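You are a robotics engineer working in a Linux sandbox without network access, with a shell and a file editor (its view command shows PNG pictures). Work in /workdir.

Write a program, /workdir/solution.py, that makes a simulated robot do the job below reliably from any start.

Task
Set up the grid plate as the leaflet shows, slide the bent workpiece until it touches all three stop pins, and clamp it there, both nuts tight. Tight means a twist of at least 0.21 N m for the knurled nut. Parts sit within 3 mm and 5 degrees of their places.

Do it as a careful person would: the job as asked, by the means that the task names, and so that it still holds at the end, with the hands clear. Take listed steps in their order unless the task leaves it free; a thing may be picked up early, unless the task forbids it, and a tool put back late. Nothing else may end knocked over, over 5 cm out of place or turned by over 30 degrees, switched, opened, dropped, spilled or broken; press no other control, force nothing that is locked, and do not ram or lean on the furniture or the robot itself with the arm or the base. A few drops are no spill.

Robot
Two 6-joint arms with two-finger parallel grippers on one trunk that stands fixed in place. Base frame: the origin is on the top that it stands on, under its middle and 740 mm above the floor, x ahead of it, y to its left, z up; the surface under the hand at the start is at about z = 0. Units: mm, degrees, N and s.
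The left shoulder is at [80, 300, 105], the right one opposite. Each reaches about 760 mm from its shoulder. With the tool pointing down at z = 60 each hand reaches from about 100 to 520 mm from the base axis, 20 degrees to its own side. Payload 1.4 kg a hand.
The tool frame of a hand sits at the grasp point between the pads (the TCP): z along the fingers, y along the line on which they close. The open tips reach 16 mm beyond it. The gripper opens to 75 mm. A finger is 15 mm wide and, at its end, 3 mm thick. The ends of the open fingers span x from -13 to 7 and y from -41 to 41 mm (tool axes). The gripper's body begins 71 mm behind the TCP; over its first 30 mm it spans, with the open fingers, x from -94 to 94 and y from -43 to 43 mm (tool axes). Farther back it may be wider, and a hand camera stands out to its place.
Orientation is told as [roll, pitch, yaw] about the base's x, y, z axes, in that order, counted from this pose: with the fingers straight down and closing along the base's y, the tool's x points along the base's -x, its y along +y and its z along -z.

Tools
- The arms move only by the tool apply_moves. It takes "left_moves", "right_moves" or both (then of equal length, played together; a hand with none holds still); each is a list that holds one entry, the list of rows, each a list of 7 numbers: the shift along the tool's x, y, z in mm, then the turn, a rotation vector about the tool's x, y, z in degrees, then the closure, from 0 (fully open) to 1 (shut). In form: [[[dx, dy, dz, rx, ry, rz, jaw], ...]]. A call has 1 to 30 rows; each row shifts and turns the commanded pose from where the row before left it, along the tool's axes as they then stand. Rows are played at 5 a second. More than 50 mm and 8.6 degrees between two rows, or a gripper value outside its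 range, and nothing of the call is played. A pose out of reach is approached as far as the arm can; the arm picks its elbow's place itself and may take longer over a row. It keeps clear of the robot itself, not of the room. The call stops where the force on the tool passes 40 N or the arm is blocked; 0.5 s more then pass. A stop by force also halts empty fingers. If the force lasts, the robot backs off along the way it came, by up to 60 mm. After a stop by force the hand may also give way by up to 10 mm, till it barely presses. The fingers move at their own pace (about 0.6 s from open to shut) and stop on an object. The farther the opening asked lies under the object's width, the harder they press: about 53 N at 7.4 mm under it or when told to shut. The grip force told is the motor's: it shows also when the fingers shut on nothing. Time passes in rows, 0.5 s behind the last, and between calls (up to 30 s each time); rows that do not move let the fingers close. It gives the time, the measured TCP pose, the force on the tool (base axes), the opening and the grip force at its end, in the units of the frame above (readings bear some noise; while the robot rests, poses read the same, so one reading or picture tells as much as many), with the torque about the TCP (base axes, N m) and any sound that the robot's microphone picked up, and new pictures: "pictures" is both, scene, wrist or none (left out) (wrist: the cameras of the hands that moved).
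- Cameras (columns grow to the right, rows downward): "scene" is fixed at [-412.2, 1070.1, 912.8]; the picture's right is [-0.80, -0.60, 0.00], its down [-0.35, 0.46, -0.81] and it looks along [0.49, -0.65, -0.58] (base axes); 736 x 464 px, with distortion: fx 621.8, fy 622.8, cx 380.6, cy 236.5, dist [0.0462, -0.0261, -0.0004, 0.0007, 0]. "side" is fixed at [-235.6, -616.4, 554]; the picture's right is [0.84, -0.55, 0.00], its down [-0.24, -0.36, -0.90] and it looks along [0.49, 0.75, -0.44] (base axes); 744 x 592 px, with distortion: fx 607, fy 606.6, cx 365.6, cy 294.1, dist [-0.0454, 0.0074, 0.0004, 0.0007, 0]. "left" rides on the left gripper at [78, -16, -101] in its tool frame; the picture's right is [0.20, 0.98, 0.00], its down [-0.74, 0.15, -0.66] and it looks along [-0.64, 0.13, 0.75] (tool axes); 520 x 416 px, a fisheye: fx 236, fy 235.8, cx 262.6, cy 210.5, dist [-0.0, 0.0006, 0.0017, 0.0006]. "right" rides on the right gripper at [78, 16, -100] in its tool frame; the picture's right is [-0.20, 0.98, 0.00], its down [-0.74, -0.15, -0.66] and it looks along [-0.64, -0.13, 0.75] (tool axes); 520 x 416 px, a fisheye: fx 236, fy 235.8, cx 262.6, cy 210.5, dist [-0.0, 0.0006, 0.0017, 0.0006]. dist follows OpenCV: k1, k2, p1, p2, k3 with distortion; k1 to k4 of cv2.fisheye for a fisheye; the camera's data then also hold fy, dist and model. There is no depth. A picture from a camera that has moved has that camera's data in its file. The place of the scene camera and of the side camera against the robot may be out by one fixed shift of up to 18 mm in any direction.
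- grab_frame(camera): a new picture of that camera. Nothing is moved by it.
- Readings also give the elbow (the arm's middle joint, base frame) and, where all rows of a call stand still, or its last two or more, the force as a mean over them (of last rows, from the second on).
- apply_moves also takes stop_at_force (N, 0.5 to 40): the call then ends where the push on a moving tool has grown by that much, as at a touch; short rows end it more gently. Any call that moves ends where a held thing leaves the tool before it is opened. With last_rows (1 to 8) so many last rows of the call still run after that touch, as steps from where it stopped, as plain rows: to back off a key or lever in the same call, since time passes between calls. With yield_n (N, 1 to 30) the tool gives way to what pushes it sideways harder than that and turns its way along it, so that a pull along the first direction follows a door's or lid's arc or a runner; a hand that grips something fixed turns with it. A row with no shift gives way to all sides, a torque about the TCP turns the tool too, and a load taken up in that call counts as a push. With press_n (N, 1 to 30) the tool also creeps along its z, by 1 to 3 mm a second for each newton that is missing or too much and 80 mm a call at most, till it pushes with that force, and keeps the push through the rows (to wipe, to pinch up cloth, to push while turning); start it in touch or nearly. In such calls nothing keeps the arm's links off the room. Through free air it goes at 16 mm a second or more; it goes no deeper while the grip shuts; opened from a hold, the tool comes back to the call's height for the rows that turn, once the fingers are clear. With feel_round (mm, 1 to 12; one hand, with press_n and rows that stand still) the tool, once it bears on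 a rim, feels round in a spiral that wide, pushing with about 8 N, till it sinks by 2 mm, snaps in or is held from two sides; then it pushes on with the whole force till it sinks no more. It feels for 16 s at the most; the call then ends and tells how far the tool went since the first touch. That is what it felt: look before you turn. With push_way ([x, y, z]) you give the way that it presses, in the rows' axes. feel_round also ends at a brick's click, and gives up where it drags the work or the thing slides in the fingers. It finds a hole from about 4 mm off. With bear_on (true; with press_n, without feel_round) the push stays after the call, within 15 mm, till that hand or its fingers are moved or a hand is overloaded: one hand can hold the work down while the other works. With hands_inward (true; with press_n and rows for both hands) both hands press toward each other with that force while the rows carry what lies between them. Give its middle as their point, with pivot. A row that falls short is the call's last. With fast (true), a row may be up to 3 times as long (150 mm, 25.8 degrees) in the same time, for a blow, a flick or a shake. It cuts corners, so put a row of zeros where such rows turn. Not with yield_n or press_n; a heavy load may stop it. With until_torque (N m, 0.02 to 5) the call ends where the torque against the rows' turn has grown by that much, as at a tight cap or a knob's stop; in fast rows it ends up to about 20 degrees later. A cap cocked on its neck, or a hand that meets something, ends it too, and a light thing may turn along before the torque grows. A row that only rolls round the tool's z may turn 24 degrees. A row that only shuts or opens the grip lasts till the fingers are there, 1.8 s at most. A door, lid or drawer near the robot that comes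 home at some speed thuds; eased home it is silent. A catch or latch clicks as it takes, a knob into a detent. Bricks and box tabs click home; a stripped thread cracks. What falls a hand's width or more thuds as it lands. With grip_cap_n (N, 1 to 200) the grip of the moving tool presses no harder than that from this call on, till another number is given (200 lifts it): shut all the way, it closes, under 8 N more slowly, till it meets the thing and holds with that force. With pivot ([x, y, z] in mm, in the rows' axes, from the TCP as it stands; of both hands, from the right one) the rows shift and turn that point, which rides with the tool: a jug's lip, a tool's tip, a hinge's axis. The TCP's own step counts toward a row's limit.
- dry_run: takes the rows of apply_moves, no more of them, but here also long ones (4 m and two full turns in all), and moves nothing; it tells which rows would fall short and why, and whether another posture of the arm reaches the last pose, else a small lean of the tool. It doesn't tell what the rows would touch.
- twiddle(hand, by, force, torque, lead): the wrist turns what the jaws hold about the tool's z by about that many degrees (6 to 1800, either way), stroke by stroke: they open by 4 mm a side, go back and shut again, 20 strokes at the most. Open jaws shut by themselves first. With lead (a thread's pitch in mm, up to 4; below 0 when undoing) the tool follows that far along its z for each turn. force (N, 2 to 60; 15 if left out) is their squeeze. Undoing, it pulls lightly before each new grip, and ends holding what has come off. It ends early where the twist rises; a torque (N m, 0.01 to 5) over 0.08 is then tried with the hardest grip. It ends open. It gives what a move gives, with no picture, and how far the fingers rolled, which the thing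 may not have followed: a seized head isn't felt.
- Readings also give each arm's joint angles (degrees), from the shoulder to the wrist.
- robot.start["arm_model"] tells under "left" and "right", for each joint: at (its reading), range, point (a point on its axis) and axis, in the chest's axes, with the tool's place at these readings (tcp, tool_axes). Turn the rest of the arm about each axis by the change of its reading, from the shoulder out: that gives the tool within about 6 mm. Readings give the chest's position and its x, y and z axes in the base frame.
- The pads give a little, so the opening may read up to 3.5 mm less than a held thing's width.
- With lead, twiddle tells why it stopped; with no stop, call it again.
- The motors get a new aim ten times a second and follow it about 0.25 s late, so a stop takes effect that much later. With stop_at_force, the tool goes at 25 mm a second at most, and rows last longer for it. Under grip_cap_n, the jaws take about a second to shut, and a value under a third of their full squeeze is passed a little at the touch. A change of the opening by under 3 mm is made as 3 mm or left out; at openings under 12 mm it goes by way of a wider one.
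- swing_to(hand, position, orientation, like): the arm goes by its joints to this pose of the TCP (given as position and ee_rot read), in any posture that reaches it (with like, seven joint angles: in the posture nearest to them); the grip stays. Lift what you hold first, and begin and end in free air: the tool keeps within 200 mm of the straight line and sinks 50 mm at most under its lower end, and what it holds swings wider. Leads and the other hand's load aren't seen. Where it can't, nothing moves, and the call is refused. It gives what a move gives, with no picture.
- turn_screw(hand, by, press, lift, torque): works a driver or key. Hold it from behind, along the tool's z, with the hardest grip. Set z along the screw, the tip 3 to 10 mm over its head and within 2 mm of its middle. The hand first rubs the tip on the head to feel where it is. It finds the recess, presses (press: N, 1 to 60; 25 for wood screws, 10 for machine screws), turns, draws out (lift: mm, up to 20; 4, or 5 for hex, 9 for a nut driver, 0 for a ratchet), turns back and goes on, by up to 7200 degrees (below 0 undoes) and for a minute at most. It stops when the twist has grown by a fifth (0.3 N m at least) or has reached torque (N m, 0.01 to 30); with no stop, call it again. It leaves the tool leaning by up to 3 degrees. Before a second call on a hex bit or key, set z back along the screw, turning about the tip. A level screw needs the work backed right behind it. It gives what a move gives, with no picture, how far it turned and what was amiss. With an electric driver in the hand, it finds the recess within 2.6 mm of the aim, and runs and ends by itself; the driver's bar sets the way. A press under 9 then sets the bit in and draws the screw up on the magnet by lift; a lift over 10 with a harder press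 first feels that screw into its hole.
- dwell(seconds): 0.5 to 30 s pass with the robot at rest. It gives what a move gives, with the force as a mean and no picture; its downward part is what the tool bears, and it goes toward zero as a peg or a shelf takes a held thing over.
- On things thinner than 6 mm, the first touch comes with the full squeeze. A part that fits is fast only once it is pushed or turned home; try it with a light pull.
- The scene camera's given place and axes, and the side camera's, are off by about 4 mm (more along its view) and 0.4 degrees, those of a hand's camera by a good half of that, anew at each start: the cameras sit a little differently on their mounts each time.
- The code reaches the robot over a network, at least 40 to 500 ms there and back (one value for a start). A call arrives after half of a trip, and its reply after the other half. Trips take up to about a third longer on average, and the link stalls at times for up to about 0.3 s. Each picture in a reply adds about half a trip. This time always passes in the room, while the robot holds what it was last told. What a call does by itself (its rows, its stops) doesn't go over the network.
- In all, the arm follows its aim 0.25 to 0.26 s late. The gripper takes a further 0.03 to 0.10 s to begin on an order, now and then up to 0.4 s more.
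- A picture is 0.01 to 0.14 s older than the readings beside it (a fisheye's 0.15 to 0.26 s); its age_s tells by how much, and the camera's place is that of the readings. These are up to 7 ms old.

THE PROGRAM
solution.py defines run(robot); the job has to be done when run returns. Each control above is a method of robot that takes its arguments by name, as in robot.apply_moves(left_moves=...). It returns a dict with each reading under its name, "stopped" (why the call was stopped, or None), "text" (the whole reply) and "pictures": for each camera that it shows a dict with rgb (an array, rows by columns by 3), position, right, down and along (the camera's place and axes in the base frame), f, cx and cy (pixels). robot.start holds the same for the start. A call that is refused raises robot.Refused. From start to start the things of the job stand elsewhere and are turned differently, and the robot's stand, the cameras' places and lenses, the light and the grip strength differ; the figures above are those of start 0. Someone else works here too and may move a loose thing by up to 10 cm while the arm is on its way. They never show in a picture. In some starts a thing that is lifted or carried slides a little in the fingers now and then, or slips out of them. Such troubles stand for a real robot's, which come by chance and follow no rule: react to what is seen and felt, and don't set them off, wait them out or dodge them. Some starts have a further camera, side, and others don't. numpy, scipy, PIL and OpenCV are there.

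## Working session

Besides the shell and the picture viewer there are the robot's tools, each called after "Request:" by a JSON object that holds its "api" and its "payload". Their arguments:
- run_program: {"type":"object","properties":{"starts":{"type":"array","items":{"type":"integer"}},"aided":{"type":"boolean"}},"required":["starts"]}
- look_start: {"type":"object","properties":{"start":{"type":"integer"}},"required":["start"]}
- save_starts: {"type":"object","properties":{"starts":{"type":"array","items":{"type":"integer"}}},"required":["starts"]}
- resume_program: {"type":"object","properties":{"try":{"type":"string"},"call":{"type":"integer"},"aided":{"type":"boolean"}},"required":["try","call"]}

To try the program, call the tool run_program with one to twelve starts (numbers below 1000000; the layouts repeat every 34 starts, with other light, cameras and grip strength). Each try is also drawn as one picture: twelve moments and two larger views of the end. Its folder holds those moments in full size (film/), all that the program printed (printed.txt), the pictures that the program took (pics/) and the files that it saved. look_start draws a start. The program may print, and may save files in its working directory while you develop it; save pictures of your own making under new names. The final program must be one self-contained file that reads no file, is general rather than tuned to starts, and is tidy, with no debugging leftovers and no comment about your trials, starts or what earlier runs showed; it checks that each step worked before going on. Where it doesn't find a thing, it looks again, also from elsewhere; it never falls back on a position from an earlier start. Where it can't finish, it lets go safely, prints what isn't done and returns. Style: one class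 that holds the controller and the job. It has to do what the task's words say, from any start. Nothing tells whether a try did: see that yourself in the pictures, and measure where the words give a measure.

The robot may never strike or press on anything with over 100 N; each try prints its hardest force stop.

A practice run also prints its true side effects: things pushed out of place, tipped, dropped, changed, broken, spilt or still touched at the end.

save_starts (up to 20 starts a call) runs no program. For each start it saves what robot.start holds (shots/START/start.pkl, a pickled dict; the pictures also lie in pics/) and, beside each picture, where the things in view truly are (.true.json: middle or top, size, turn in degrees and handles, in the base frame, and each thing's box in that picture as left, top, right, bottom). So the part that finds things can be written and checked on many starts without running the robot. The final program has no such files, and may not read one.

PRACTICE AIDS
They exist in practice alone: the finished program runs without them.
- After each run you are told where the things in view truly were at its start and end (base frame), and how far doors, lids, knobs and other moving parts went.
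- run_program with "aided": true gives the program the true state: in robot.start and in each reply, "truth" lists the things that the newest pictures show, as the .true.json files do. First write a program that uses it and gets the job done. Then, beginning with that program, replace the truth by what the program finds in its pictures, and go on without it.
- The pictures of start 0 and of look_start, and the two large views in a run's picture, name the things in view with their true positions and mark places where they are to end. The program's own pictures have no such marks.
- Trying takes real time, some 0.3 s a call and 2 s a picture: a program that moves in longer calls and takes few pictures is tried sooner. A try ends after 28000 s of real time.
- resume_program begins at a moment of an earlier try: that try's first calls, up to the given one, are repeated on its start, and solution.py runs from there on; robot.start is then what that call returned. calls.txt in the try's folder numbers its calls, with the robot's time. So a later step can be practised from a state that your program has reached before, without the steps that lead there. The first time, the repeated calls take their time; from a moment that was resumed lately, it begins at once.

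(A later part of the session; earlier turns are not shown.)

```bash
cd /workdir && cat src/a_geo.py src/b_see.py
```

```text
"""Sets up fixture W-22 on the grid plate and clamps the bent workpiece in it.

Units are mm and degrees. Poses are 4x4 matrices. The world frame is the base frame as the
hand cameras see it once they are calibrated on the plate's holes; the bench top is z = 0.
"""
import cv2
import numpy as np
from scipy.ndimage import map_coordinates, maximum_filter
from scipy.optimize import least_squares
from scipy.spatial.transform import Rotation

X, Y, Z = np.eye(3)
DOWN = np.diag([-1.0, 1.0, -1.0])

# The arms. Joint angles are counted alike on both sides, from the pose with the tool down.
SIDE = {"left": 1, "right": -1}
UPPER_ARM, FOREARM, WRIST_DROP = 264.0, np.array([245.0, 0, 60]), 74.0
WRIST_TO_TCP = np.array([44.0, 0, 166.3])
JOINT_LOW = np.array([-148.0, -88, -88, -178, -88, -118])
JOINT_HIGH = np.array([148.0, 118, 85, -2, 88, 118])
FRICTION = np.array([0.27, 0.43, 0.6, 0.45, 0.45, 0.48])
JOINT_SCATTER = 0.13
JOINT_PLAY = 0.2
# An arm's unknowns: joint offsets (0:6), the tool's shift at the work pose (6:9), the turn of its camera (9:12),
# the hand's length (12), the lean of its base (13:15), its joints' sag per N m (15:19), its first joint's play (19).
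ERROR_MEAN = np.array([0.0] * 12 + [0, 0, -0.6, 0.03, 0.15, 0.45, 1.0, JOINT_PLAY])
ERROR_SPREAD = np.array([1, 1, 1.2, 3, 2, 2.5] + [6.0] * 3 + [0.3] * 3 + [2, 0.4, 0.6, 0.03, 0.08, 0.2, 0.3, 0.06])
WORK_POSE = np.array([0, 15, 8, -23, 0, 0.0])
SURVEY = np.array([[5, -10, 20, -25, -35, 105], [-12, -25, 32, -8, -35, 80], [42, -10, 20, -25, -35, 100],
                   [85, -25, 30, -10, -35, 100], [50, 5, 0, -5, 25, -95], [-22, -8, 10, -12, 30, -100]], float)
PARK = np.array([60.0, 0, 10, -18, 0, 0])
TRAVEL_GAP, HOVER, LIFT, JAW_ROOM = 18.0, 45.0, 16.0, 16.0
# The robot keeps a margin from its own body, so gaps to that count for less.
BODY_SHARE = 0.35

# The grid plate. Its frame lies on its top face at hole D3, x from column A to G, y from row 1 to 5.
PITCH, PLATE_HALF, PLATE_TOP = 40.0, np.array([148.0, 108]), 22.0
GRID = {column + str(row): np.array([PITCH * (i - 3), PITCH * (row - 3), 0])
        for i, column in enumerate("ABCDEFG") for row in range(1, 6)}
STUDS, STUD_HEIGHT, PEG_LENGTH = ("C1", "E1"), 40.5, 14.0
HOLES = np.array([at for name, at in GRID.items() if name not in STUDS])
HOLE_DEPTH_SEEN = 0.8
CORNER_MARK = np.array([[-133.5, y, 0] for y in (68, 78, 88, 94)] + [[x, 94, 0] for x in (-124, -114, -104)])

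# Colours as log(red / green) and log(blue / green), with the gripper's grey at zero.
MAT_HUE = np.array([-0.33, -0.17])


class Record:
    """Named values. Two records are equal only if they are the same one."""

    def __init__(self, **values):
        vars(self).update(values)


class Unfinished(Exception):
    """A step of the job cannot be done."""


def turn(axis, angle):
    """Rotation matrices about one axis, one for each angle."""
    a = np.radians(np.asarray(angle, float))[..., None, None]
    k = np.cross(np.eye(3), axis)
    return np.eye(3) + np.sin(a) * k + (1 - np.cos(a)) * (k @ k)


def pose(rotation=np.eye(3), position=(0, 0, 0)):
    rotation, position = np.asarray(rotation), np.asarray(position, float)
    out = np.zeros(np.broadcast_shapes(rotation.shape[:-2], position.shape[:-1]) + (4, 4))
    out[..., :3, :3], out[..., :3, 3], out[..., 3, 3] = rotation, position, 1
    return out


def nudge(change):
    """The pose of a shift and a rotation vector."""
    return pose(Rotation.from_rotvec(change[3:6], degrees=True).as_matrix(), change[:3])


def as_change(t):
    return np.concatenate([t[..., :3, 3], Rotation.from_matrix(t[..., :3, :3]).as_rotvec(degrees=True)], -1)


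def steps_between(poses):
    return as_change(np.linalg.inv(poses[:-1]) @ poses[1:])


def row_lengths(steps, shift, angle):
    return np.maximum(np.linalg.norm(steps[:, :3], axis=1) / shift, np.linalg.norm(steps[:, 3:], axis=1) / angle)


def resample(rows, clock, times):
    return np.array([np.interp(times, clock, column) for column in rows.T]).T


def shifted(t, shift):
    return pose(t[..., :3, :3], t[..., :3, 3] + shift)


def place(t, points):
    """Points given in a pose's own axes, told in the outer frame."""
    return points @ np.swapaxes(t[..., :3, :3], -1, -2) + (t[..., None, :3, 3] if t.ndim > 2 else t[:3, 3])


def unit(v):
    return v / (np.linalg.norm(v, axis=-1, keepdims=True) + 1e-12)


def chain(side, q):
    """The tool's pose, and each joint's place and axis, for joint angles q."""
    q = np.asarray(q, float)
    swing = turn(Z, q[..., 0])
    upper, fore, hand = (swing @ turn(Y, q[..., 1:n].sum(-1)) for n in (2, 3, 4))
    tool = hand @ turn(X, q[..., 4]) @ turn(Z, q[..., 5]) @ DOWN
    base = np.array([60.0, 300 * side, 105]) + 0 * q[..., :3]
    shoulder = base + 20 * swing[..., 0]
    elbow = shoulder + UPPER_ARM * upper[..., 2]
    knuckle = elbow + fore @ FOREARM
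    wrist = knuckle - WRIST_DROP * hand[..., 2]
    joints = np.stack([base, shoulder, elbow, knuckle, wrist, wrist], -2)
    axes = np.stack([swing[..., 2], swing[..., 1], swing[..., 1], swing[..., 1], hand[..., 0], -tool[..., 2]], -2)
    return pose(tool, wrist + tool @ WRIST_TO_TCP), joints, axes


def joints_for(side, t):
    """Joint angles, elbow up, for tool poses; NaN where the arm is too short."""
    wrist = t[..., :3, 3] - t[..., :3, :3] @ WRIST_TO_TCP - [60, 300 * side, 105]
    swing = np.degrees(np.arctan2(wrist[..., 1], wrist[..., 0]))
    m = turn(Z, -swing) @ t[..., :3, :3] @ DOWN
    pitch = np.arctan2(m[..., 0, 2], m[..., 2, 2])
    out = np.hypot(wrist[..., 0], wrist[..., 1]) - 20 + WRIST_DROP * np.sin(pitch)
    up = wrist[..., 2] + WRIST_DROP * np.cos(pitch)
    span, fore = np.hypot(out, up), np.linalg.norm(FOREARM)
    with np.errstate(invalid="ignore"):
        bend = np.arccos((span ** 2 - UPPER_ARM ** 2 - fore ** 2) / (2 * UPPER_ARM * fore))
    lean = np.arctan2(out, up) - np.arctan2(fore * np.sin(bend), UPPER_ARM + fore * np.cos(bend))
    elbow = bend - np.arctan2(FOREARM[0], FOREARM[2])
    rest = [lean, elbow, pitch - lean - elbow, -np.arcsin(np.clip(m[..., 1, 2], -1, 1)),
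            np.arctan2(m[..., 1, 0], m[..., 1, 1])]
    return np.stack([swing, *np.degrees(rest)], -1)


def read_pose(reply, name):
    angles = Rotation.from_euler("xyz", reply[name + "_ee_rot"], degrees=True)
    return pose(angles.as_matrix() @ DOWN, reply[name + "_position"])


def camera_pose(picture):
    axes = np.array([picture["right"], picture["down"], picture["along"]]).T
    return pose(Rotation.from_matrix(axes).as_matrix(), picture["position"])


def joint_errors(errors, q, slack):
    """How far the links truly stand from the motors' readings."""
    tool, joints, axes = chain(1, q)
    masses = [(1.4, joints[..., 1:3, :].mean(-2)), (1.0, joints[..., 2:4, :].mean(-2)), (0.5, joints[..., 4, :]),
              (0.9, tool[..., :3, 3] + tool[..., :3, :3] @ [-35, 0, -90])]
    out = errors[:6] - errors[19] * np.multiply.outer(slack, np.eye(6)[0])
    for joint in range(1, 5):
        moment = sum(9.81e-3 * mass * (at - joints[..., joint, :]) for mass, at in masses[joint - 1:])
        out = out + np.multiply.outer(errors[14 + joint] * (np.cross(Z, moment) * axes[..., joint, :]).sum(-1), np.eye(6)[joint])
    return out


def base_error(side, errors):
    """The move of a whole arm that goes with its joint offsets."""
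    work = chain(side, np.array([WORK_POSE, WORK_POSE + errors[:6]]))[0][:, :3, 3]
    return pose(position=work[0]) @ nudge([*errors[6:9], *errors[13:15], 0]) @ pose(position=-work[1])


def heading(v):
    return np.degrees(np.arctan2(v[..., 1], v[..., 0]))


def mirrored(side, q):
    return q * [side, 1, 1, 1, side, side]


def effort(change):
    """About how many seconds a change of joint angles takes."""
    return np.abs(change * [1.3, 1.3, 1.3, 1, 1, 1]).max(-1) / 30


def project(view, points, camera=None):
    """Pixels of points in a fisheye picture."""
    fx, fy, cx, cy, *k = view.lens
    camera = view.camera if camera is None else camera
    local = (points - camera[:3, 3]) @ camera[:3, :3]
    radius = np.hypot(local[..., 0], local[..., 1]) + 1e-9
    angle = np.arctan2(radius, local[..., 2])
    scale = angle * np.polyval([*k[::-1], 1], np.minimum(angle, 1.3) ** 2) / radius
    return local[..., :2] * scale[..., None] * [fx, fy] + [cx, cy]


def rays(view, pixels):
    fx, fy, cx, cy, *k = view.lens
    flat = (np.asarray(pixels, float) - [cx, cy]) / [fx, fy]
    angle = seen = np.linalg.norm(flat, axis=-1, keepdims=True)
    for _ in range(3):
        angle = seen / np.polyval([*k[::-1], 1], angle ** 2)
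    return np.concatenate([unit(flat) * np.sin(angle), np.cos(angle)], -1) @ view.camera[:3, :3].T


def cast(view, ways, height):
    """Where lines of sight meet a level plane."""
    return view.camera[:3, 3] + ways * (height - view.camera[2, 3]) / np.minimum(ways[..., 2:], -0.02 * np.abs(ways).max())


def sample(image, pixels):
    pixels = np.asarray(pixels, np.float32)
    grid = pixels.reshape(-1, pixels.shape[-2], 2)
    values = cv2.remap(image, grid, None, cv2.INTER_LINEAR)
    return values.reshape(pixels.shape[:-1] + image.shape[2:])


def box(low, high):
    return np.array([[x, y, z] for x in (low[0], high[0]) for y in (low[1], high[1]) for z in (low[2], high[2])], float)


def finger_slice(depth):
    """A finger's front, back and thickness at a distance from its tip."""
    return 6.15, -3.5 - 0.85 * depth + 0.002 * depth ** 2, 3.05 + 0.11 * depth + 0.0035 * depth ** 2


def hand_pieces(width):
    """Convex pieces, by their corners in the tool's frame, that cover what the camera sees of its hand."""
    finger = np.array([[x, width / 2 + y, 16 - depth] for depth in (0, 20, 45, 69)
                       for front, back, thick in [finger_slice(depth)]
                       for x, y in ((front, 0), (front, thick), (back, 0), (back, 3))])
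    half = max(50, width / 2 + 38)
    return [finger, finger * [1, -1, 1], box((-60, -half, -95), (5, half, -66)), box((-73, -30, -170), (-15, 30, -90))]


def cover(view, pieces, grow=0):
    """The mask of the pixels that convex pieces cover."""
    mask = np.zeros(view.rgb.shape[:2], np.uint8)
    for corners in pieces:
        ring = corners[cv2.convexHull(project(view, corners).astype(np.float32), returnPoints=False)[:, 0]]
        edge = np.linspace(ring, np.roll(ring, -1, 0), 6, endpoint=False, axis=1).reshape(-1, 3)
        cv2.fillPoly(mask, [np.round(project(view, edge)).astype(np.int32)], 1)
    return cv2.dilate(mask, np.ones((2 * grow + 1,) * 2, np.uint8)) > 0


def masked(view, hidden):
    return Record(**{**vars(view), "free": view.free & ~hidden})


def peak_offset(before, peak, after):
    return np.clip(0.5 * (before - after) / np.minimum(before - 2 * peak + after, -1e-9), -1, 1)


def hole_map(view, camera, half, step=1.0):
    """How much each spot of the plane z = 0 looks like a hole, and whether it is in sight."""
    xs, ys = (np.arange(-h, h + step / 2, step) for h in half)
    pixels = project(view, np.stack(np.broadcast_arrays(xs, ys[:, None], 0.0), -1), camera)
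    span = np.arange(-int(10 / step), int(10 / step) + 1) * step
    radius = np.hypot(span, span[:, None])
    face, bore = (radius > 6.8) & (radius < 9.5), (radius > 2.5) & (radius < 5.6)
    score = cv2.filter2D(sample(view.light, pixels), -1, (face / face.sum() - bore / bore.sum()).astype(np.float32))
    bare = sample((view.free & view.grey).astype(np.float32), pixels)
    return score * (cv2.filter2D(bare, -1, (face / face.sum()).astype(np.float32)) > 0.9)


def resect(view, camera, points, pixels, trust):
    """The camera pose that puts points on their pixels, and each point's miss. With trust it keeps its heading."""
    pivot = pose(position=points.mean(0))

    def moved(x):
        return pivot @ nudge(x) @ np.linalg.inv(pivot) @ camera

    def misses(x):
        return np.concatenate([(project(view, points, moved(x)) - pixels).ravel(), x * np.repeat([0.004, trust], 3)])

    fit = least_squares(misses, np.zeros(6), loss="soft_l1", f_scale=0.4)
    return moved(fit.x), np.linalg.norm(fit.fun[:-6].reshape(-1, 2), axis=1), fit.jac, pivot


def track_holes(view, camera, holes, reaches, trust=0.004):
    """Refines a camera pose in the plate's frame on the holes that are found within each reach in turn."""
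    half = np.abs(holes[:, :2]).max(0) + 30
    for reach in reaches:
        score, points, found = hole_map(view, camera, half), [], []
        for hole in holes:
            x, y = (hole[:2] + half).astype(int)
            patch = score[y - reach:y + reach + 1, x - reach:x + reach + 1]
            j, i = np.unravel_index(patch.argmax(), patch.shape)
            if patch[j, i] > 0.16 and 0 < min(i, j) and max(i, j) < 2 * reach and patch[j - 1:j + 2, i - 1:i + 2].min() > 0:
                points.append(hole)
                found.append(hole + [i - reach + peak_offset(*patch[j, i - 1:i + 2]),
                                     j - reach + peak_offset(*patch[j - 1:j + 2, i]), 0])
        if len(points) < 5:
            return None
        points, pixels = np.array(points), project(view, np.array(found), camera)
        camera, miss, _, _ = resect(view, camera, points, pixels, trust)
        good = miss < max(0.8, 2.5 * np.median(miss))
        camera, miss, jacobian, pivot = resect(view, camera, points[good], pixels[good], trust)
    return Record(camera=camera, holes=points[good], pixels=pixels[good], miss=np.sqrt(np.mean(miss ** 2)),
                  jacobian=jacobian, pivot=pivot)


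def lock_lattice(view):
    """The camera's pose against some hole of the plate, from a picture and a rough pose alone."""
    middle = cast(view, view.camera[:3, 2], PLATE_TOP)
    half, step = (390, 390), 1.5
    camera = shifted(view.camera, -middle)
    score = hole_map(view, camera, half, step)
    spots = np.argwhere((score > 0.2) & (score == cv2.dilate(score, np.ones((15, 15)))))[:, ::-1] * step - half
    gaps = spots[:, None] - spots
    next_to = np.abs(np.linalg.norm(gaps, axis=-1) - PITCH) < 5.5
    ways = (np.exp(4j * np.arctan2(gaps[..., 1], gaps[..., 0])) * next_to).sum(1)
    merit = np.abs(ways) + 0.2 * next_to @ np.abs(ways)
    lattice = PITCH * np.array([[x, y, 0] for x in range(-6, 7) for y in range(-6, 7)])
    for seed in np.argsort(-merit)[:2]:
        if np.abs(ways[seed]) < 2.5:
            break
        frame = pose(turn(Z, np.degrees(np.angle(ways[seed] + next_to[seed] @ ways)) / 4), [*spots[seed], 0])
        fix = Record(camera=np.linalg.inv(frame) @ camera)
        for radius, reaches in ((60, (10,)), (100, (8,)), (170, (7,)), (280, (6, 3))):
            fix = fix and track_holes(view, fix.camera, lattice[np.linalg.norm(lattice, axis=1) < radius], reaches)
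        if fix and len(fix.holes) >= 9 and fix.miss < 0.6:
            return fix
    return None


def name_holes(view, fix):
    """Scores for each way in which the plate could lie on a lattice, with the camera's pose in its frame."""
    rim = np.array([[x, y, 0] for x in np.linspace(-1, 1, 13) for y in np.linspace(-1, 1, 9) if max(abs(x), abs(y)) == 1])
    green = np.where(view.free, view.mat * 2.0 - 1, 0).astype(np.float32)
    mark = np.where(view.free, (view.hue[..., 0] > 0.3) * 2.0 - 1, 0).astype(np.float32)
    out = []
    for quarter in range(4):
        for at in GRID.values():
            frame = pose(turn(Z, 90 * quarter), fix.holes[len(fix.holes) // 2]) @ pose(position=-at)
            camera = np.linalg.inv(frame) @ fix.camera
            strays = (np.abs(place(np.linalg.inv(frame), fix.holes)[:, :2]) > PLATE_HALF).any(1).sum()
            outside = sample(green, project(view, rim * [*PLATE_HALF + 14, 0], camera))
            inside = sample(green, project(view, rim * [*PLATE_HALF - 12, 0], camera))
            marked = sample(mark, project(view, CORNER_MARK, camera)).sum()
            score = np.maximum(outside, 0).sum() - 2 * np.maximum(inside, 0).sum() - 4 * strays + 2 * marked
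            out.append((score, camera))
    return sorted(out, key=lambda entry: -entry[0])


def solid(at, half, radius=0.0, share=1.0):
    """An upright prism in its own frame: a box, with its upright edges grown by a radius, so also a cylinder.
    Gaps to it count by a share."""
    return Record(at=at, half=np.asarray(half, float), radius=radius, share=share)


def gap(shape, points):
    """The signed distance of points from a solid, or from a patch of the bench map with its height."""
    if hasattr(shape, "distances"):
        flat, z = on_map(shape.distances, points), points[..., 2] - shape.height
        return np.hypot(np.maximum(flat, 0), np.maximum(z, 0)) + np.minimum(np.maximum(flat, z), 0)
    local = np.abs((points - shape.at[..., None, :3, 3]) @ shape.at[..., :3, :3]) - shape.half
    x, y, z = np.moveaxis(local, -1, 0)
    flat = np.hypot(np.maximum(x, 0), np.maximum(y, 0)) + np.minimum(np.maximum(x, y), 0) - shape.radius
    return np.hypot(np.maximum(flat, 0), np.maximum(z, 0)) + np.minimum(np.maximum(flat, z), 0)


def shade_of(view, shapes, within=np.inf):
    """The mask of the pixels that look at solids within a distance."""
    height, width = view.rgb.shape[:2]
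    ways = rays(view, np.stack(np.meshgrid(np.arange(2, width, 4), np.arange(2, height, 4)), -1))
    hit = np.zeros(ways.shape[:2], bool)
    for shape in shapes:
        eye, half = (view.camera[:3, 3] - shape.at[:3, 3]) @ shape.at[:3, :3], shape.half + shape.radius * (X + Y)
        ends = np.array([-half - eye, half - eye])[:, None, None] / (ways @ shape.at[:3, :3] + 1e-9)
        enter, leave = ends.min(0).max(-1), ends.max(0).min(-1)
        hit |= (enter > 0) & (enter < np.minimum(leave, within))
    return cv2.resize(hit.view(np.uint8), (width, height), interpolation=cv2.INTER_NEAREST) > 0


def hand_balls(width, narrowest):
    """Balls (x, y, z, radius) in the tool's frame that stand for the hand in collision checks, between two openings."""
    balls, half = [], max(50, width / 2 + 38)
    for depth in (0, 7, 14, 22, 31, 42, 55, 68):
        front, back, thick = finger_slice(depth)
        count = int((front - back) / 11) + 2
        for x, out in zip(np.linspace(front, back, count), np.linspace(thick, max(3, thick / 2), count)):
            balls += [(x, sign * y, 16 - depth, 0.05 * depth) for sign in (1, -1) for y in {narrowest / 2, width / 2, width / 2 + out}]
    balls += [(x, y, -62 - (x + 85) / 7, 9) for x in np.linspace(-85, -4, 6) for y in np.linspace(-41, 41, 6)]
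    balls += [(x, y, -78, 15) for x in (-66, -44, -22) for y in (15 - half, half - 15)]
    balls += [(x, y, -104, 13) for x in (30, 56, 81) for y in (-24, 0, 24)]
    balls += [(-44, 0, z, 36) for z in (-110, -140, -170)]
    return np.array(balls)


def arm_solids(side, q):
    """An arm's foot, shoulder, upper arm, forearm, wrist and hand."""
    tool, joints, _ = chain(side, q)
    swing = turn(Z, q[..., 0])
    upper, fore, wrist = (swing @ turn(Y, q[..., 1:n].sum(-1)) for n in (2, 3, 4))
    return [solid(at, half, radius, BODY_SHARE) for at, half, radius in (
        (pose(position=joints[..., 0, :] * [1, 1, 0]), (0, 0, 70), 37),
        (pose(swing, joints[..., 1, :]) @ pose(position=(-10, 0, 0)), (30, 26, 42), 16),
        (pose(upper, joints[..., 1:3, :].mean(-2)), (32, 42, 160), 0),
        (pose(fore, joints[..., 2, :]) @ pose(position=(125, 0, 50)), (155, 48, 45), 0),
        (pose(wrist, joints[..., 4, :]), (50, 36, 60), 0),
        (tool @ pose(position=(0, 0, -95)), (95, 70, 42), 0),
        (tool @ pose(position=(-20, 0, -20)), (30, 55, 38), 0))]


MAST = [solid(at, height * Z, radius, BODY_SHARE) for at, height, radius in (
    (pose(), 58, 52), (pose(), 110, 37), (pose(turn(Y, -22), (-90, 0, 320)), 260, 32))]
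FEET = MAST[:1] + [solid(pose(position=(60, 300 * side, 0)), (38, 102, 3)) for side in (1, -1)]
HAND_EXTREMES = np.array([(x, 0, z, 1) for x, z in ((6.15, 16), (-3.5, 16), (-91, -55), (94, -98), (81, -117))]).T
```

```bash
cd /workdir && cat src/b_tparts.py src/b_umap.py src/b_vjob.py
```

```text
def lathe(*profile, sides=24):
    """The corners of a turned piece from its (radius, height) pairs."""
    circle = turn(Z, np.arange(sides) * 360 / sides)[:, :, 0]
    return np.vstack([circle * radius + height * Z for radius, height in profile])


def ramp(value, low, high):
    return np.clip((value - low) / (high - low), 0, 1)


def tint(view, colour):
    """How well each pixel of a picture shows a colour, from 0 to 1."""
    if colour not in view.tints:
        red, blue = view.hue[..., 0], view.hue[..., 1]
        plain = ramp(np.hypot(red - MAT_HUE[0], blue - MAT_HUE[1]), 0.12, 0.24) * ramp(np.hypot(red, blue), 0.34, 0.24)
        shade = cv2.GaussianBlur(view.light, (0, 0), 0.7) - view.mat_light
        view.tints[colour] = {
            "blue": lambda: ramp(blue - red, 0.4, 0.7) * ramp(blue, 0.05, 0.25),
            "brass": lambda: ramp(blue, -0.32, -0.55) * ramp(red + 0.2 * blue, 0.35, 0.2),
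            "orange": lambda: ramp(red + 0.2 * blue, 0.25, 0.5),
            "black": lambda: np.maximum(plain * ramp(shade, 0.5, 0.2), ramp(shade, -0.55, -0.9) * ramp(np.hypot(red, blue), 0.5, 0.35)),
            "steel": lambda: plain,
            "white": lambda: plain * ramp(shade, 0.3, 0.7),
            "mat": lambda: cv2.erode(view.mat.view(np.uint8), np.ones((2, 2))),
            "any": lambda: ramp(np.hypot(red - MAT_HUE[0], blue - MAT_HUE[1]), 0.12, 0.24),
        }[colour]().astype(np.float32)
    return view.tints[colour]


def grasp_table(closing, headings, anchors, depths, contact):
    """Tool poses in a part's frame that close on its contact points, and their costs."""
    rotations = (turn(closing, np.arange(-180, 180, 7.5))[:, None] @ turn(Z, headings) @ DOWN).reshape(-1, 3, 3)
    tools = np.concatenate([pose(rotations, anchor - rotations @ [1 - depth / 4, 0, 16 - depth])
                            for anchor in np.array(anchors, float) for depth in depths])
    x, _, z = np.moveaxis(place(np.linalg.inv(tools), np.array(contact, float)), -1, 0)
    front, back, _ = finger_slice(16 - z)
    held = (z < 15) & (z > -14) & (x < front - 1) & (x > back + 1)
    length = np.sqrt(12 * sum(np.ma.array(v, mask=~held).var(1).filled(0) for v in (x, z)))
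    bite = np.max(np.where(held, 16 - z, 0), 1)
    good = length > 5
    return tools[good], 8 / length[good] + 8 / bite[good]


def part_kind(name, pieces, bores, width, grasps, stances, closing=None):
    """A kind of part: its convex pieces with their colours, its bores (x, y, top, radius), how it is gripped,
    and how it can lie on the bench (turn, cost of leaving it so). Turned parts have no closing way of their own."""
    corners, solids, balls = np.vstack([points for _, points in pieces]), [], []
    for _, points in pieces:
        low, high = points.min(0), points.max(0)
        half, radius = (high - low) / 2, 0.0
        if closing is None:
            half, radius = half * Z, half[0]
        solids.append(solid(pose(position=(low + high) / 2), half, radius))
        rim = [np.linspace(a, b, int((b - a) / 18) + 2) for a, b in zip(low, high)]
        balls += [(x, y, z, 1) for x in rim[0] for y in rim[1] for z in rim[2]]
    stances = [(pose(rotation, -(corners @ rotation.T)[:, 2].min() * Z), cost) for rotation, cost in stances]
    return Record(name=name, pieces=pieces, bores=bores, width=width, grasps=grasps[0], grasp_costs=grasps[1],
                  stances=stances, closing=closing, corners=corners, solids=solids, balls=np.array(balls),
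                  hand=hand_balls(width + JAW_ROOM, width), colour=pieces[0][0], size=np.linalg.norm(np.ptp(corners, axis=0)),
                  anchor=grasps[0][:, :3, 3].mean(0), middle=(pieces[0][1].min(0) + pieces[0][1].max(0)) / 2,
                  spins=pose(turn(Z, np.arange(0, 360, 15 if closing is None else 360))))


def round_grasps(low, high, heights):
    return grasp_table(Y, [0], np.outer(heights, Z), (4, 6, 9, 12), np.outer(np.arange(low, high + 0.1), Z))


UPRIGHT, FLIPPED, LYING = turn(Y, [0, 180, 90])
PEG = lathe((3.8, 0), (4.8, 1), (4.8, PEG_LENGTH))
STRAP_SIDE = ((-12.8, 0), (-12.8, 9.85), (24, 9.85), (45.4, 4.1), (45.4, 0))
PAD = part_kind("pad", [("blue", lathe((12.8, 14), (12.8, 28.1), (11.9, 29))), ("any", PEG)], [], 26,
                round_grasps(14, 28, (19, 21.5, 24)), [(UPRIGHT, 4), (FLIPPED, 0), (LYING, 1)])
PIN = part_kind("pin", [("brass", lathe((7.85, 14), (7.85, 54.4), (6.3, 56))), ("brass", PEG)], [], 16,
                round_grasps(14, 54, (20, 29, 38, 47)), [(UPRIGHT, 12), (LYING, 3)])
SLEEVE = part_kind("sleeve", [("black", lathe((8.7, 0), (9.45, 0.7), (9.45, 16.3), (8.7, 17)))], [(0, 0, 17, 4.8)], 18.7,
                   round_grasps(1, 16, (7, 10)), [(UPRIGHT, 0), (LYING, 6)])
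NUT = part_kind("nut", [("black", lathe((14.7, 5), (14.7, 17))), ("black", lathe((8, 0), (8, 5)))], [(0, 0, 17, 4.2)], 29.5,
                round_grasps(5, 17, (11,)), [(UPRIGHT, 0), (FLIPPED, 0), (LYING, 3)])
STRAP = part_kind("strap", [("orange", np.array([[x, y, z] for x in (-10.75, 10.75) for y, z in STRAP_SIDE]))], [(0, 0, 9.85, 4.65)], 22,
                  grasp_table(X, [90, -90], [(0, 3, 5)], (2, 3, 4.5, 7),
                              [(0, y, z) for y in range(-12, 23, 2) for z in range(1, 10, 2)]),
                  [(UPRIGHT, 0), (FLIPPED, 0), (turn(X, 90), 6)], X)
WORKPIECE = part_kind("workpiece", [("steel", box((-70, -45, 0), (70, 45, 2))), ("steel", box((-70, 43, 0), (70, 45, 34)))],
                      [(-50, 12, 2, 4.5), (50, 12, 2, 4.5)], 2,
                      grasp_table(Y, [0, 180], [(0, 44, 22)], (6, 11), [(x, 44, z) for x in range(-24, 25, 3) for z in range(4, 35, 3)]),
                      [(UPRIGHT, 0)], Y)


KINDS = (WORKPIECE, PAD, PIN, STRAP, NUT, SLEEVE)


def new_part(kind, at, score):
    """A part: its pose, how well it was recognised, its failed grasps, its pose in a hand, and its entry in the fixture."""
    return Record(kind=kind, at=at, score=score, tries=0, grip=None, home=None)


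def alike(kind):
    return [other for other in KINDS if other.colour == kind.colour]


def twist(kind, a, b):
    """The angle between two poses of a part, as far as it can be told."""
    if kind.closing is not None:
        return np.linalg.norm(as_change(np.linalg.inv(a) @ b)[3:])
    along = a[:3, 2] @ b[:3, 2]
    return np.degrees(np.arccos(np.clip(abs(along) if kind is SLEEVE else along, -1, 1)))


def distinct(guesses, angle, count):
    """The first few guesses that differ in kind or by more than an angle."""
    out = []
    for guess in guesses:
        if len(out) == count or guess.score < 0.05:
            break
        if all(guess.kind is not other.kind or twist(guess.kind, guess.at, other.at) > angle for other in out):
            out.append(guess)
    return out


def leans(part):
    return max(part.at[2, :3] @ stance[2, :3] for stance, _ in part.kind.stances) < 0.99 and (
        part.kind.closing is not None or 0.14 < abs(part.at[2, 2]) < 0.99)


def resting_spread(part, spread, height=2):
    """How far a part that rests on something may be from its pose: shifts and turns."""
    even = part.kind.closing is None and abs(part.at[2, 2]) > 0.9
    return [spread, spread, height, 0.7, 0.7, 1 if even else 2 * spread]


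def part_pieces(part):
    return [place(part.at, corners) for _, corners in part.kind.pieces]


def middle(part):
    return place(part.at, part.kind.middle)


def part_solids(part):
    return [solid(part.at @ shape.at, shape.half, shape.radius) for shape in part.kind.solids]


def load_balls(part):
    return np.c_[place(part.grip, part.kind.balls[:, :3]), part.kind.balls[:, 3]]


def hover(tools):
    """Where the open fingers come from on their way to a grasp."""
    return shifted(tools, HOVER * unit(Z - tools[..., :3, 2]))


def squared(kind, grip, anchor):
    """A part's pose in the hand once the shut fingers have squared and centred it."""
    way = grip[1, :3]
    want = unit(way * [1, 1, 0]) if kind.closing is None else kind.closing * np.sign(way @ kind.closing)
    rotation = grip[:3, :3] @ Rotation.from_rotvec(np.cross(want, way)).as_matrix()
    return pose(rotation, place(grip, anchor) * [1, 0, 1] - rotation @ anchor)


def outline(view, kind, at):
    """Points on a thing's outline and on the rims of its bores, their normals in the picture, and the colour inside."""
    rings, out = [], []
    for colour, corners in kind.pieces:
        corners = place(at, corners)
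        ring = corners[cv2.convexHull(project(view, corners).astype(np.float32), returnPoints=False)[:, 0]]
        rings.append((colour, ring))
    facing = at[:3, 2] @ unit(view.camera[:3, 3] - at[:3, 3])
    for x, y, top, radius in kind.bores if abs(facing) > 0.35 else ():
        rings.append((None, place(at, lathe((radius, top * (facing > 0))) + [x, y, 0])))
    traced = []
    for colour, ring in rings:
        ring = np.vstack([ring, ring[:1]])
        length = np.r_[0, np.cumsum(np.linalg.norm(np.diff(project(view, ring), axis=0), axis=1) + 1e-6)]
        stops = np.linspace(0, length[-1], int(np.clip(length[-1] / 2, 12, 110)), endpoint=False)
        points, ahead = (resample(ring, length, (stops + extra) % length[-1]) for extra in (0, 0.3))
        pixels = project(view, points)
        normals = unit(project(view, ahead) - pixels)[:, ::-1] * [1, -1]
        traced.append((colour, points, pixels, normals * np.sign(((pixels - pixels.mean(0)) * normals).sum())))
    for colour, points, pixels, normals in traced:
        keep = np.all([sample(view.free.view(np.uint8), pixels + normals * d) > 0 for d in (-1.5, 2.5)], 0)
        for other, _, around, _ in traced[:len(kind.pieces)]:
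            if around is not pixels and (colour or other is not None and around is not traced[0][2]):
                polygon = around.astype(np.float32)
                keep &= np.array([cv2.pointPolygonTest(polygon, p, True) < -0.3 for p in (pixels + normals).tolist()])
        if keep.any():
            out.append((colour, points[keep], pixels[keep], normals[keep]))
    return out


def find_edges(view, colour, pixels, normals, reach):
    """How far along each normal the nearest fitting edge lies, and how sure that is."""
    along = np.arange(-reach - 2, reach + 2.1, 0.5)
    line = pixels[:, None] + normals[:, None] * along[:, None]
    side = normals[:, None, ::-1] * [0.8, -0.8]
    colours = np.sqrt(sum(sample(view.rgb.astype(np.float32), line + k * side) for k in (-1, 0, 1)) / 3)
    steps = np.array([values[:, 6:-2] - values[:, 2:-6] for values in (colours, colours ** 3.6)])
    if colour == "brass":
        own = unit((colours ** 3.6 * sample(tint(view, colour), line)[..., None] ** 4).sum((0, 1)))
        steps[1] -= (steps[1] @ own)[..., None] * own
    strength, sharp = np.sqrt(steps.mean(-1) ** 2 + 9 * steps.var(-1))
    score = strength / (strength + 1.0)
    if colour:
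        match = sample(tint(view, colour), line)
        inside, outside = match[:, :-8], match[:, 8:]
        score = score * (0.15 + inside) * (1.2 - outside * (colour != "steel" or reach > 2.5))
    best = np.clip((score * (1 - 0.35 * (along[4:-4] / reach) ** 2)).argmax(1), 1, score.shape[1] - 2)
    sure = np.minimum(score[np.arange(len(best)), best] / 0.4, 1)
    for values in (strength, sharp, sharp, sharp):
        around = np.take_along_axis(values, best[:, None] + [-1, 0, 1], 1)
        best = np.clip(best + around.argmax(1) - 1, 1, score.shape[1] - 2)
    around = np.take_along_axis(sharp, best[:, None] + [-1, 0, 1], 1)
    return along[best + 4] + 0.5 * peak_offset(*around.T), sure * (around.argmax(1) == 1)


def fit_outline(views, kind, at, frame, spread, reaches):
    """Moves a thing, by shifts and turns in a frame's axes that are likely within a spread, till its outline fits."""
    x, spread, local = np.zeros(7), np.r_[spread, 0.35], np.linalg.inv(frame) @ at
    quality, error = 0.0, spread
    for reach in reaches:
        now, rows, misses, weights = frame @ nudge(x), [], [], []
        for view in views:
            for colour, points, pixels, normals in outline(view, kind, now @ local):
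                offset, sure = find_edges(view, colour, pixels, normals, reach)
                moves = np.concatenate([np.broadcast_to(frame[:3, :3].T[:, None], (3, len(points), 3)),
                                        np.radians(np.cross(frame[:3, :3].T[:, None], points - now[:3, 3]))])
                slopes = ((project(view, points + 0.1 * moves) - pixels) * normals).sum(-1).T / 0.1
                rows.append(np.c_[slopes, np.full(len(points), 1.0 if colour else -1.0)])
                misses.append(offset - rows[-1][:, 6] * x[6])
                weights.append(sure)
        if not rows:
            break
        rows, misses, weights, step = np.vstack(rows), np.concatenate(misses), np.concatenate(weights), np.zeros(7)
        for scale in (reach, reach / 2, max(reach / 4, 0.5), max(reach / 4, 0.5)):
            trust = weights / (1 + ((misses - rows @ step) / scale) ** 2) / 0.8 ** 2
            normal = rows.T @ (rows * trust[:, None]) + np.diag(spread ** -2.0)
            step = np.linalg.solve(normal, rows.T @ (trust * misses) - x / spread ** 2)
        x = x + step
        quality = np.sum(np.sqrt(weights) * (np.abs(misses - rows @ step) < 1.0)) / max(len(misses), 20)
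        error = np.sqrt(np.diag(np.linalg.inv(normal)))
    return Record(at=frame @ nudge(x) @ local, quality=quality, change=x, error=error)



def cheapest_chain(table, stop_costs, grasp_costs, holder):
    """The cost and the (stop, arm, grasp) steps of the best way to stop 0, from stop 1 or from an arm's last grasp.
    The table holds the cost of each stop for each arm and grasp."""
    to_go, rounds = np.where(np.arange(len(table)), np.inf, 0.0), []
    for _ in range(4):
        leaving = table + to_go[:, None, None]
        taking = (table + leaving.min(0) + grasp_costs).reshape(len(table), -1)
        rounds.append((leaving, taking))
        to_go = np.r_[0, (taking.min(1) + stop_costs)[1:]]
    if holder is None:
        total, hold = taking[1].min(), divmod(taking[1].argmin(), table.shape[2])
        steps = [(1, *hold)]
    else:
        steps, hold = [], (holder, table.shape[2] - 1)
        total = leaving[:, hold[0], hold[1]].min()
    if not np.isfinite(total):
        return total, []
    for k in range(3, -1, -1):
        stop = rounds[k][0][:, hold[0], hold[1]].argmin()
        steps.append((stop, *hold))
        if stop == 0:
            return total, steps
        hold = divmod(rounds[k - 1][1][stop].argmin(), table.shape[2])
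        steps.append((stop, *hold))


CELL, MAP_LOW, MAP_HIGH = 4.0, np.array([-160.0, -900]), np.array([880.0, 900])
CELLS = np.stack(np.broadcast_arrays(np.arange(MAP_LOW[0], MAP_HIGH[0], CELL),
                                     np.arange(MAP_LOW[1], MAP_HIGH[1], CELL)[:, None], 0.0), -1)
LEVELS = (5, 24)
LEAFLET_HALF, LEAFLET_LEAN, RACK_HALF = 210.0, 32.0, np.array([84.0, 60, 23])
CLUTTER_HEIGHT, BIN_HEIGHT = 62.0, 130.0


def disc(radius):
    return cv2.getStructuringElement(cv2.MORPH_ELLIPSE, (2 * round(radius / CELL) + 1,) * 2)


def cells_near(point, reach):
    low, high = (np.maximum((point[:2] + way - MAP_LOW) / CELL, 0).astype(int) for way in (-reach, reach))
    return CELLS[low[1]:high[1], low[0]:high[0]]


def grown(mask, radius):
    return cv2.dilate(mask.view(np.uint8), disc(radius)) > 0


def opened(mask, radius):
    return grown(~grown(~mask, radius), radius)


def islands(mask):
    """The connected patches of a map, each with its middle and its length."""
    count, labels = cv2.connectedComponents(mask.view(np.uint8))
    for island in (labels == k for k in range(1, count)):
        yield island, CELLS[island].mean(0), max(cv2.minAreaRect(CELLS[island][:, :2].astype(np.float32))[1])


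def footprint(shapes, margin):
    """The cells of the bench map that lie within a margin of some solids."""
    mask = np.zeros(CELLS.shape[:2], bool)
    for shape in shapes:
        near = np.abs(CELLS[..., :2] - shape.at[:2, 3]).max(-1) < np.linalg.norm(shape.half) + shape.radius + margin
        mask[near] |= np.minimum(gap(shape, CELLS[near] + Z), gap(shape, CELLS[near] + 20 * Z)) < margin
    return mask


def on_map(layer, points):
    cell = np.clip((points[..., :2] - MAP_LOW) / CELL, 0, np.array(layer.shape[::-1]) - 1)
    return map_coordinates(layer, [cell[..., 1], cell[..., 0]], order=1)


def overhead(views, cells, colours):
    """For each colour, how much the pictures show it at each cell on average, and how much they do at the most."""
    total, most, weight = np.zeros((2, len(colours), *cells.shape[:2]), np.float32), 0, 1e-3
    for view in views:
        pixels, sight = project(view, cells), cells - view.camera[:3, 3]
        distance = np.linalg.norm(sight, axis=-1)
        seen = (sample(view.free.view(np.uint8), pixels) > 0) & (sight[..., 2] < -0.33 * distance)
        shown = seen * np.array([sample(tint(view, colour), pixels) for colour in colours])
        total[0] += shown * (300 / distance) ** 2
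        total[1], weight = np.maximum(total[1], shown), weight + seen * (300 / distance) ** 2
    return dict(zip(colours, total[0] / weight)), dict(zip(colours, total[1]))


def best_fit(terms, spots, headings):
    """The level pose, of those at spots with headings, at which patterns of points meet the highest values on maps."""
    poses = pose(turn(Z, headings), spots[:, None]).reshape(-1, 4, 4)
    scores = sum(on_map(layer.astype(np.float32), place(poses, points)).mean(1) for layer, points in terms) / len(terms)
    return poses[scores.argmax()], scores.max()


def dots(xs, ys):
    return np.array([[x, y, 0.0] for x in xs for y in ys])


def find_leaflet(clear, white):
    """The leaflet on its stand: a white face that leans back from a straight foot with free bench before and beside it."""
    soft = cv2.GaussianBlur(clear.astype(np.float32), (0, 0), 6)
    behind = cv2.blur(white * ~clear, (25, 25)) > 0.1
    edge = ~clear & grown(clear, 4) & behind & (np.abs(soft - 0.5) < 0.15)
    if not edge.any():
        return []
    back = heading(-np.stack(np.gradient(soft)[::-1], -1)[edge])
    along = np.linspace(-200, 200, 21)
    terms = [(clear, dots((-3, -7), along)), (~clear, dots((2, 6), along)), (white, dots((20, 60, 100), along[::2])),
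             (clear, dots((10, 25), (-222, -216, 216, 222)))]
    foot, score = best_fit(terms, CELLS[edge], back[:, None] + np.arange(-4, 5))
    face = solid(foot @ pose(turn(Y, LEAFLET_LEAN)) @ pose(position=(56, 0, 160)), (60, LEAFLET_HALF + 6, 165))
    return [face] if score > 0.7 else []


def find_rack(taken, black):
    """The low black block beside the plate."""
    heart = ~grown(~taken | (black < 0.4), 44) & (cv2.blur(taken.astype(np.float32), (70, 70)) < 0.55)
    if not heart.any():
        return []
    rim = np.array([[x, y, 0] for x in np.linspace(-1, 1, 9) for y in np.linspace(-1, 1, 7) if max(abs(x), abs(y)) == 1])
    terms = [(layer, rim * (RACK_HALF + side * step)) for layer, side in ((taken, -1), (~taken, 1)) for step in (2, 6)]
    at, score = best_fit(terms, CELLS[heart][:3000], np.arange(0, 180, 3)[None])
    return [solid(at, RACK_HALF)] if score > 0.75 else []


def patch(mask, height):
    """Cells of the bench map that things of at most some height stand on."""
    outside, inside = (cv2.distanceTransform(m.view(np.uint8), cv2.DIST_L2, 5) for m in (~mask, mask))
    return Record(distances=CELL * np.minimum(outside - inside - 1, 500), height=height, share=1.0)


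def silhouettes(view, kind, at, centre, step, half):
    """A part's silhouette on a level grid round a centre: that of its own colour, and that of its other pieces."""
    masks, eye = np.zeros((2, 2 * half + 1, 2 * half + 1), np.float32), view.camera[:3, 3]
    pieces = [(colour, place(at, corners) - eye) for colour, corners in kind.pieces]
    for colour, ways in sorted(pieces, key=lambda piece: -np.linalg.norm(piece[1].mean(0))):
        ring = cv2.convexHull((8 * ((cast(view, ways, centre[2]) - centre)[:, :2] / step + half)).astype(np.int32))
        for mask, own in zip(masks, (True, False)):
            cv2.fillConvexPoly(mask, ring, float((colour == kind.colour) == own), cv2.LINE_4, 3)
    return masks


def match(views, kind, centre, trials, slack=8):
    """Shifts each trial pose over the bench to where its silhouette covers the part's colour best. Gives scores up to 1."""
    step, half = max(kind.size / 36, 1.0), 28
    span = step * np.arange(-half - slack, half + slack + 1)
    grid = centre + np.stack(np.broadcast_arrays(span, span[:, None], 0.0), -1)
    gain, shown = 0, 0.15
    for view in views:
        pixels = project(view, grid)
        seen = sample(view.free.astype(np.float32), pixels)
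        layers = np.array([seen * sample(tint(view, colour), pixels) for colour in (kind.colour, "any")] + [seen])
        windows = np.lib.stride_tricks.sliding_window_view(layers, (3, 2 * half + 1, 2 * half + 1))[0]
        own, rest = np.stack([silhouettes(view, kind, at, centre, step, half) for at in trials], 1)
        ring, area = maximum_filter(own, (1, 9, 9)) - own, (own + rest).sum((1, 2)) + 1
        patterns = np.stack([2 * own - ring, 1.5 * rest, -own - 0.5 * rest], 1).reshape(len(trials), -1) / area[:, None]
        fit = (patterns @ windows.reshape(-1, patterns.shape[1]).T).reshape(len(trials), *windows.shape[:2])
        gain = gain + (fit + maximum_filter(fit, (1, 3, 3))) / 2
        shown = shown + (seen[slack:-slack, slack:-slack] * (own + rest)).sum((1, 2)) / area
    rows, columns = np.unravel_index(gain.reshape(len(trials), -1).argmax(1), gain.shape[1:])
    shifts = step * np.c_[columns - slack, rows - slack, 0 * rows]
    return gain.max((1, 2)) / np.maximum(shown, 0.8), shifted(np.array(trials), shifts)


# The leaflet: each part, the hole that it goes to, and its place from there in the plate's frame.
FIXTURE = [Record(kind=kind, hole=hole, at=pose(position=GRID[hole] + offset)) for kind, holes, offset in (
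    (PAD, ("C3", "E3", "D2"), (0, 0, -PEG_LENGTH)), (PIN, ("B3", "C4", "E4"), (0, 0, -PEG_LENGTH)),
    (WORKPIECE, ("D3",), (-2, -13, 15)), (SLEEVE, STUDS, (0, 0, 0)), (STRAP, STUDS, (0, 0, 17)),
    (NUT, STUDS, (0, 0, 27))) for hole in holes]
OFF_THE_PINS, DRAG = np.array([7.0, -8, 0]), 100.0
THREAD_PITCH, THREAD_LENGTH = 1.25, 7.5
# The last joint is a spring: trailing its aim by TIGHT_LAG it twists with about 0.45 N m, by LEAST_LAG with 0.3 N m.
TIGHT_LAG, LEAST_LAG = 3.5, 2.5
```

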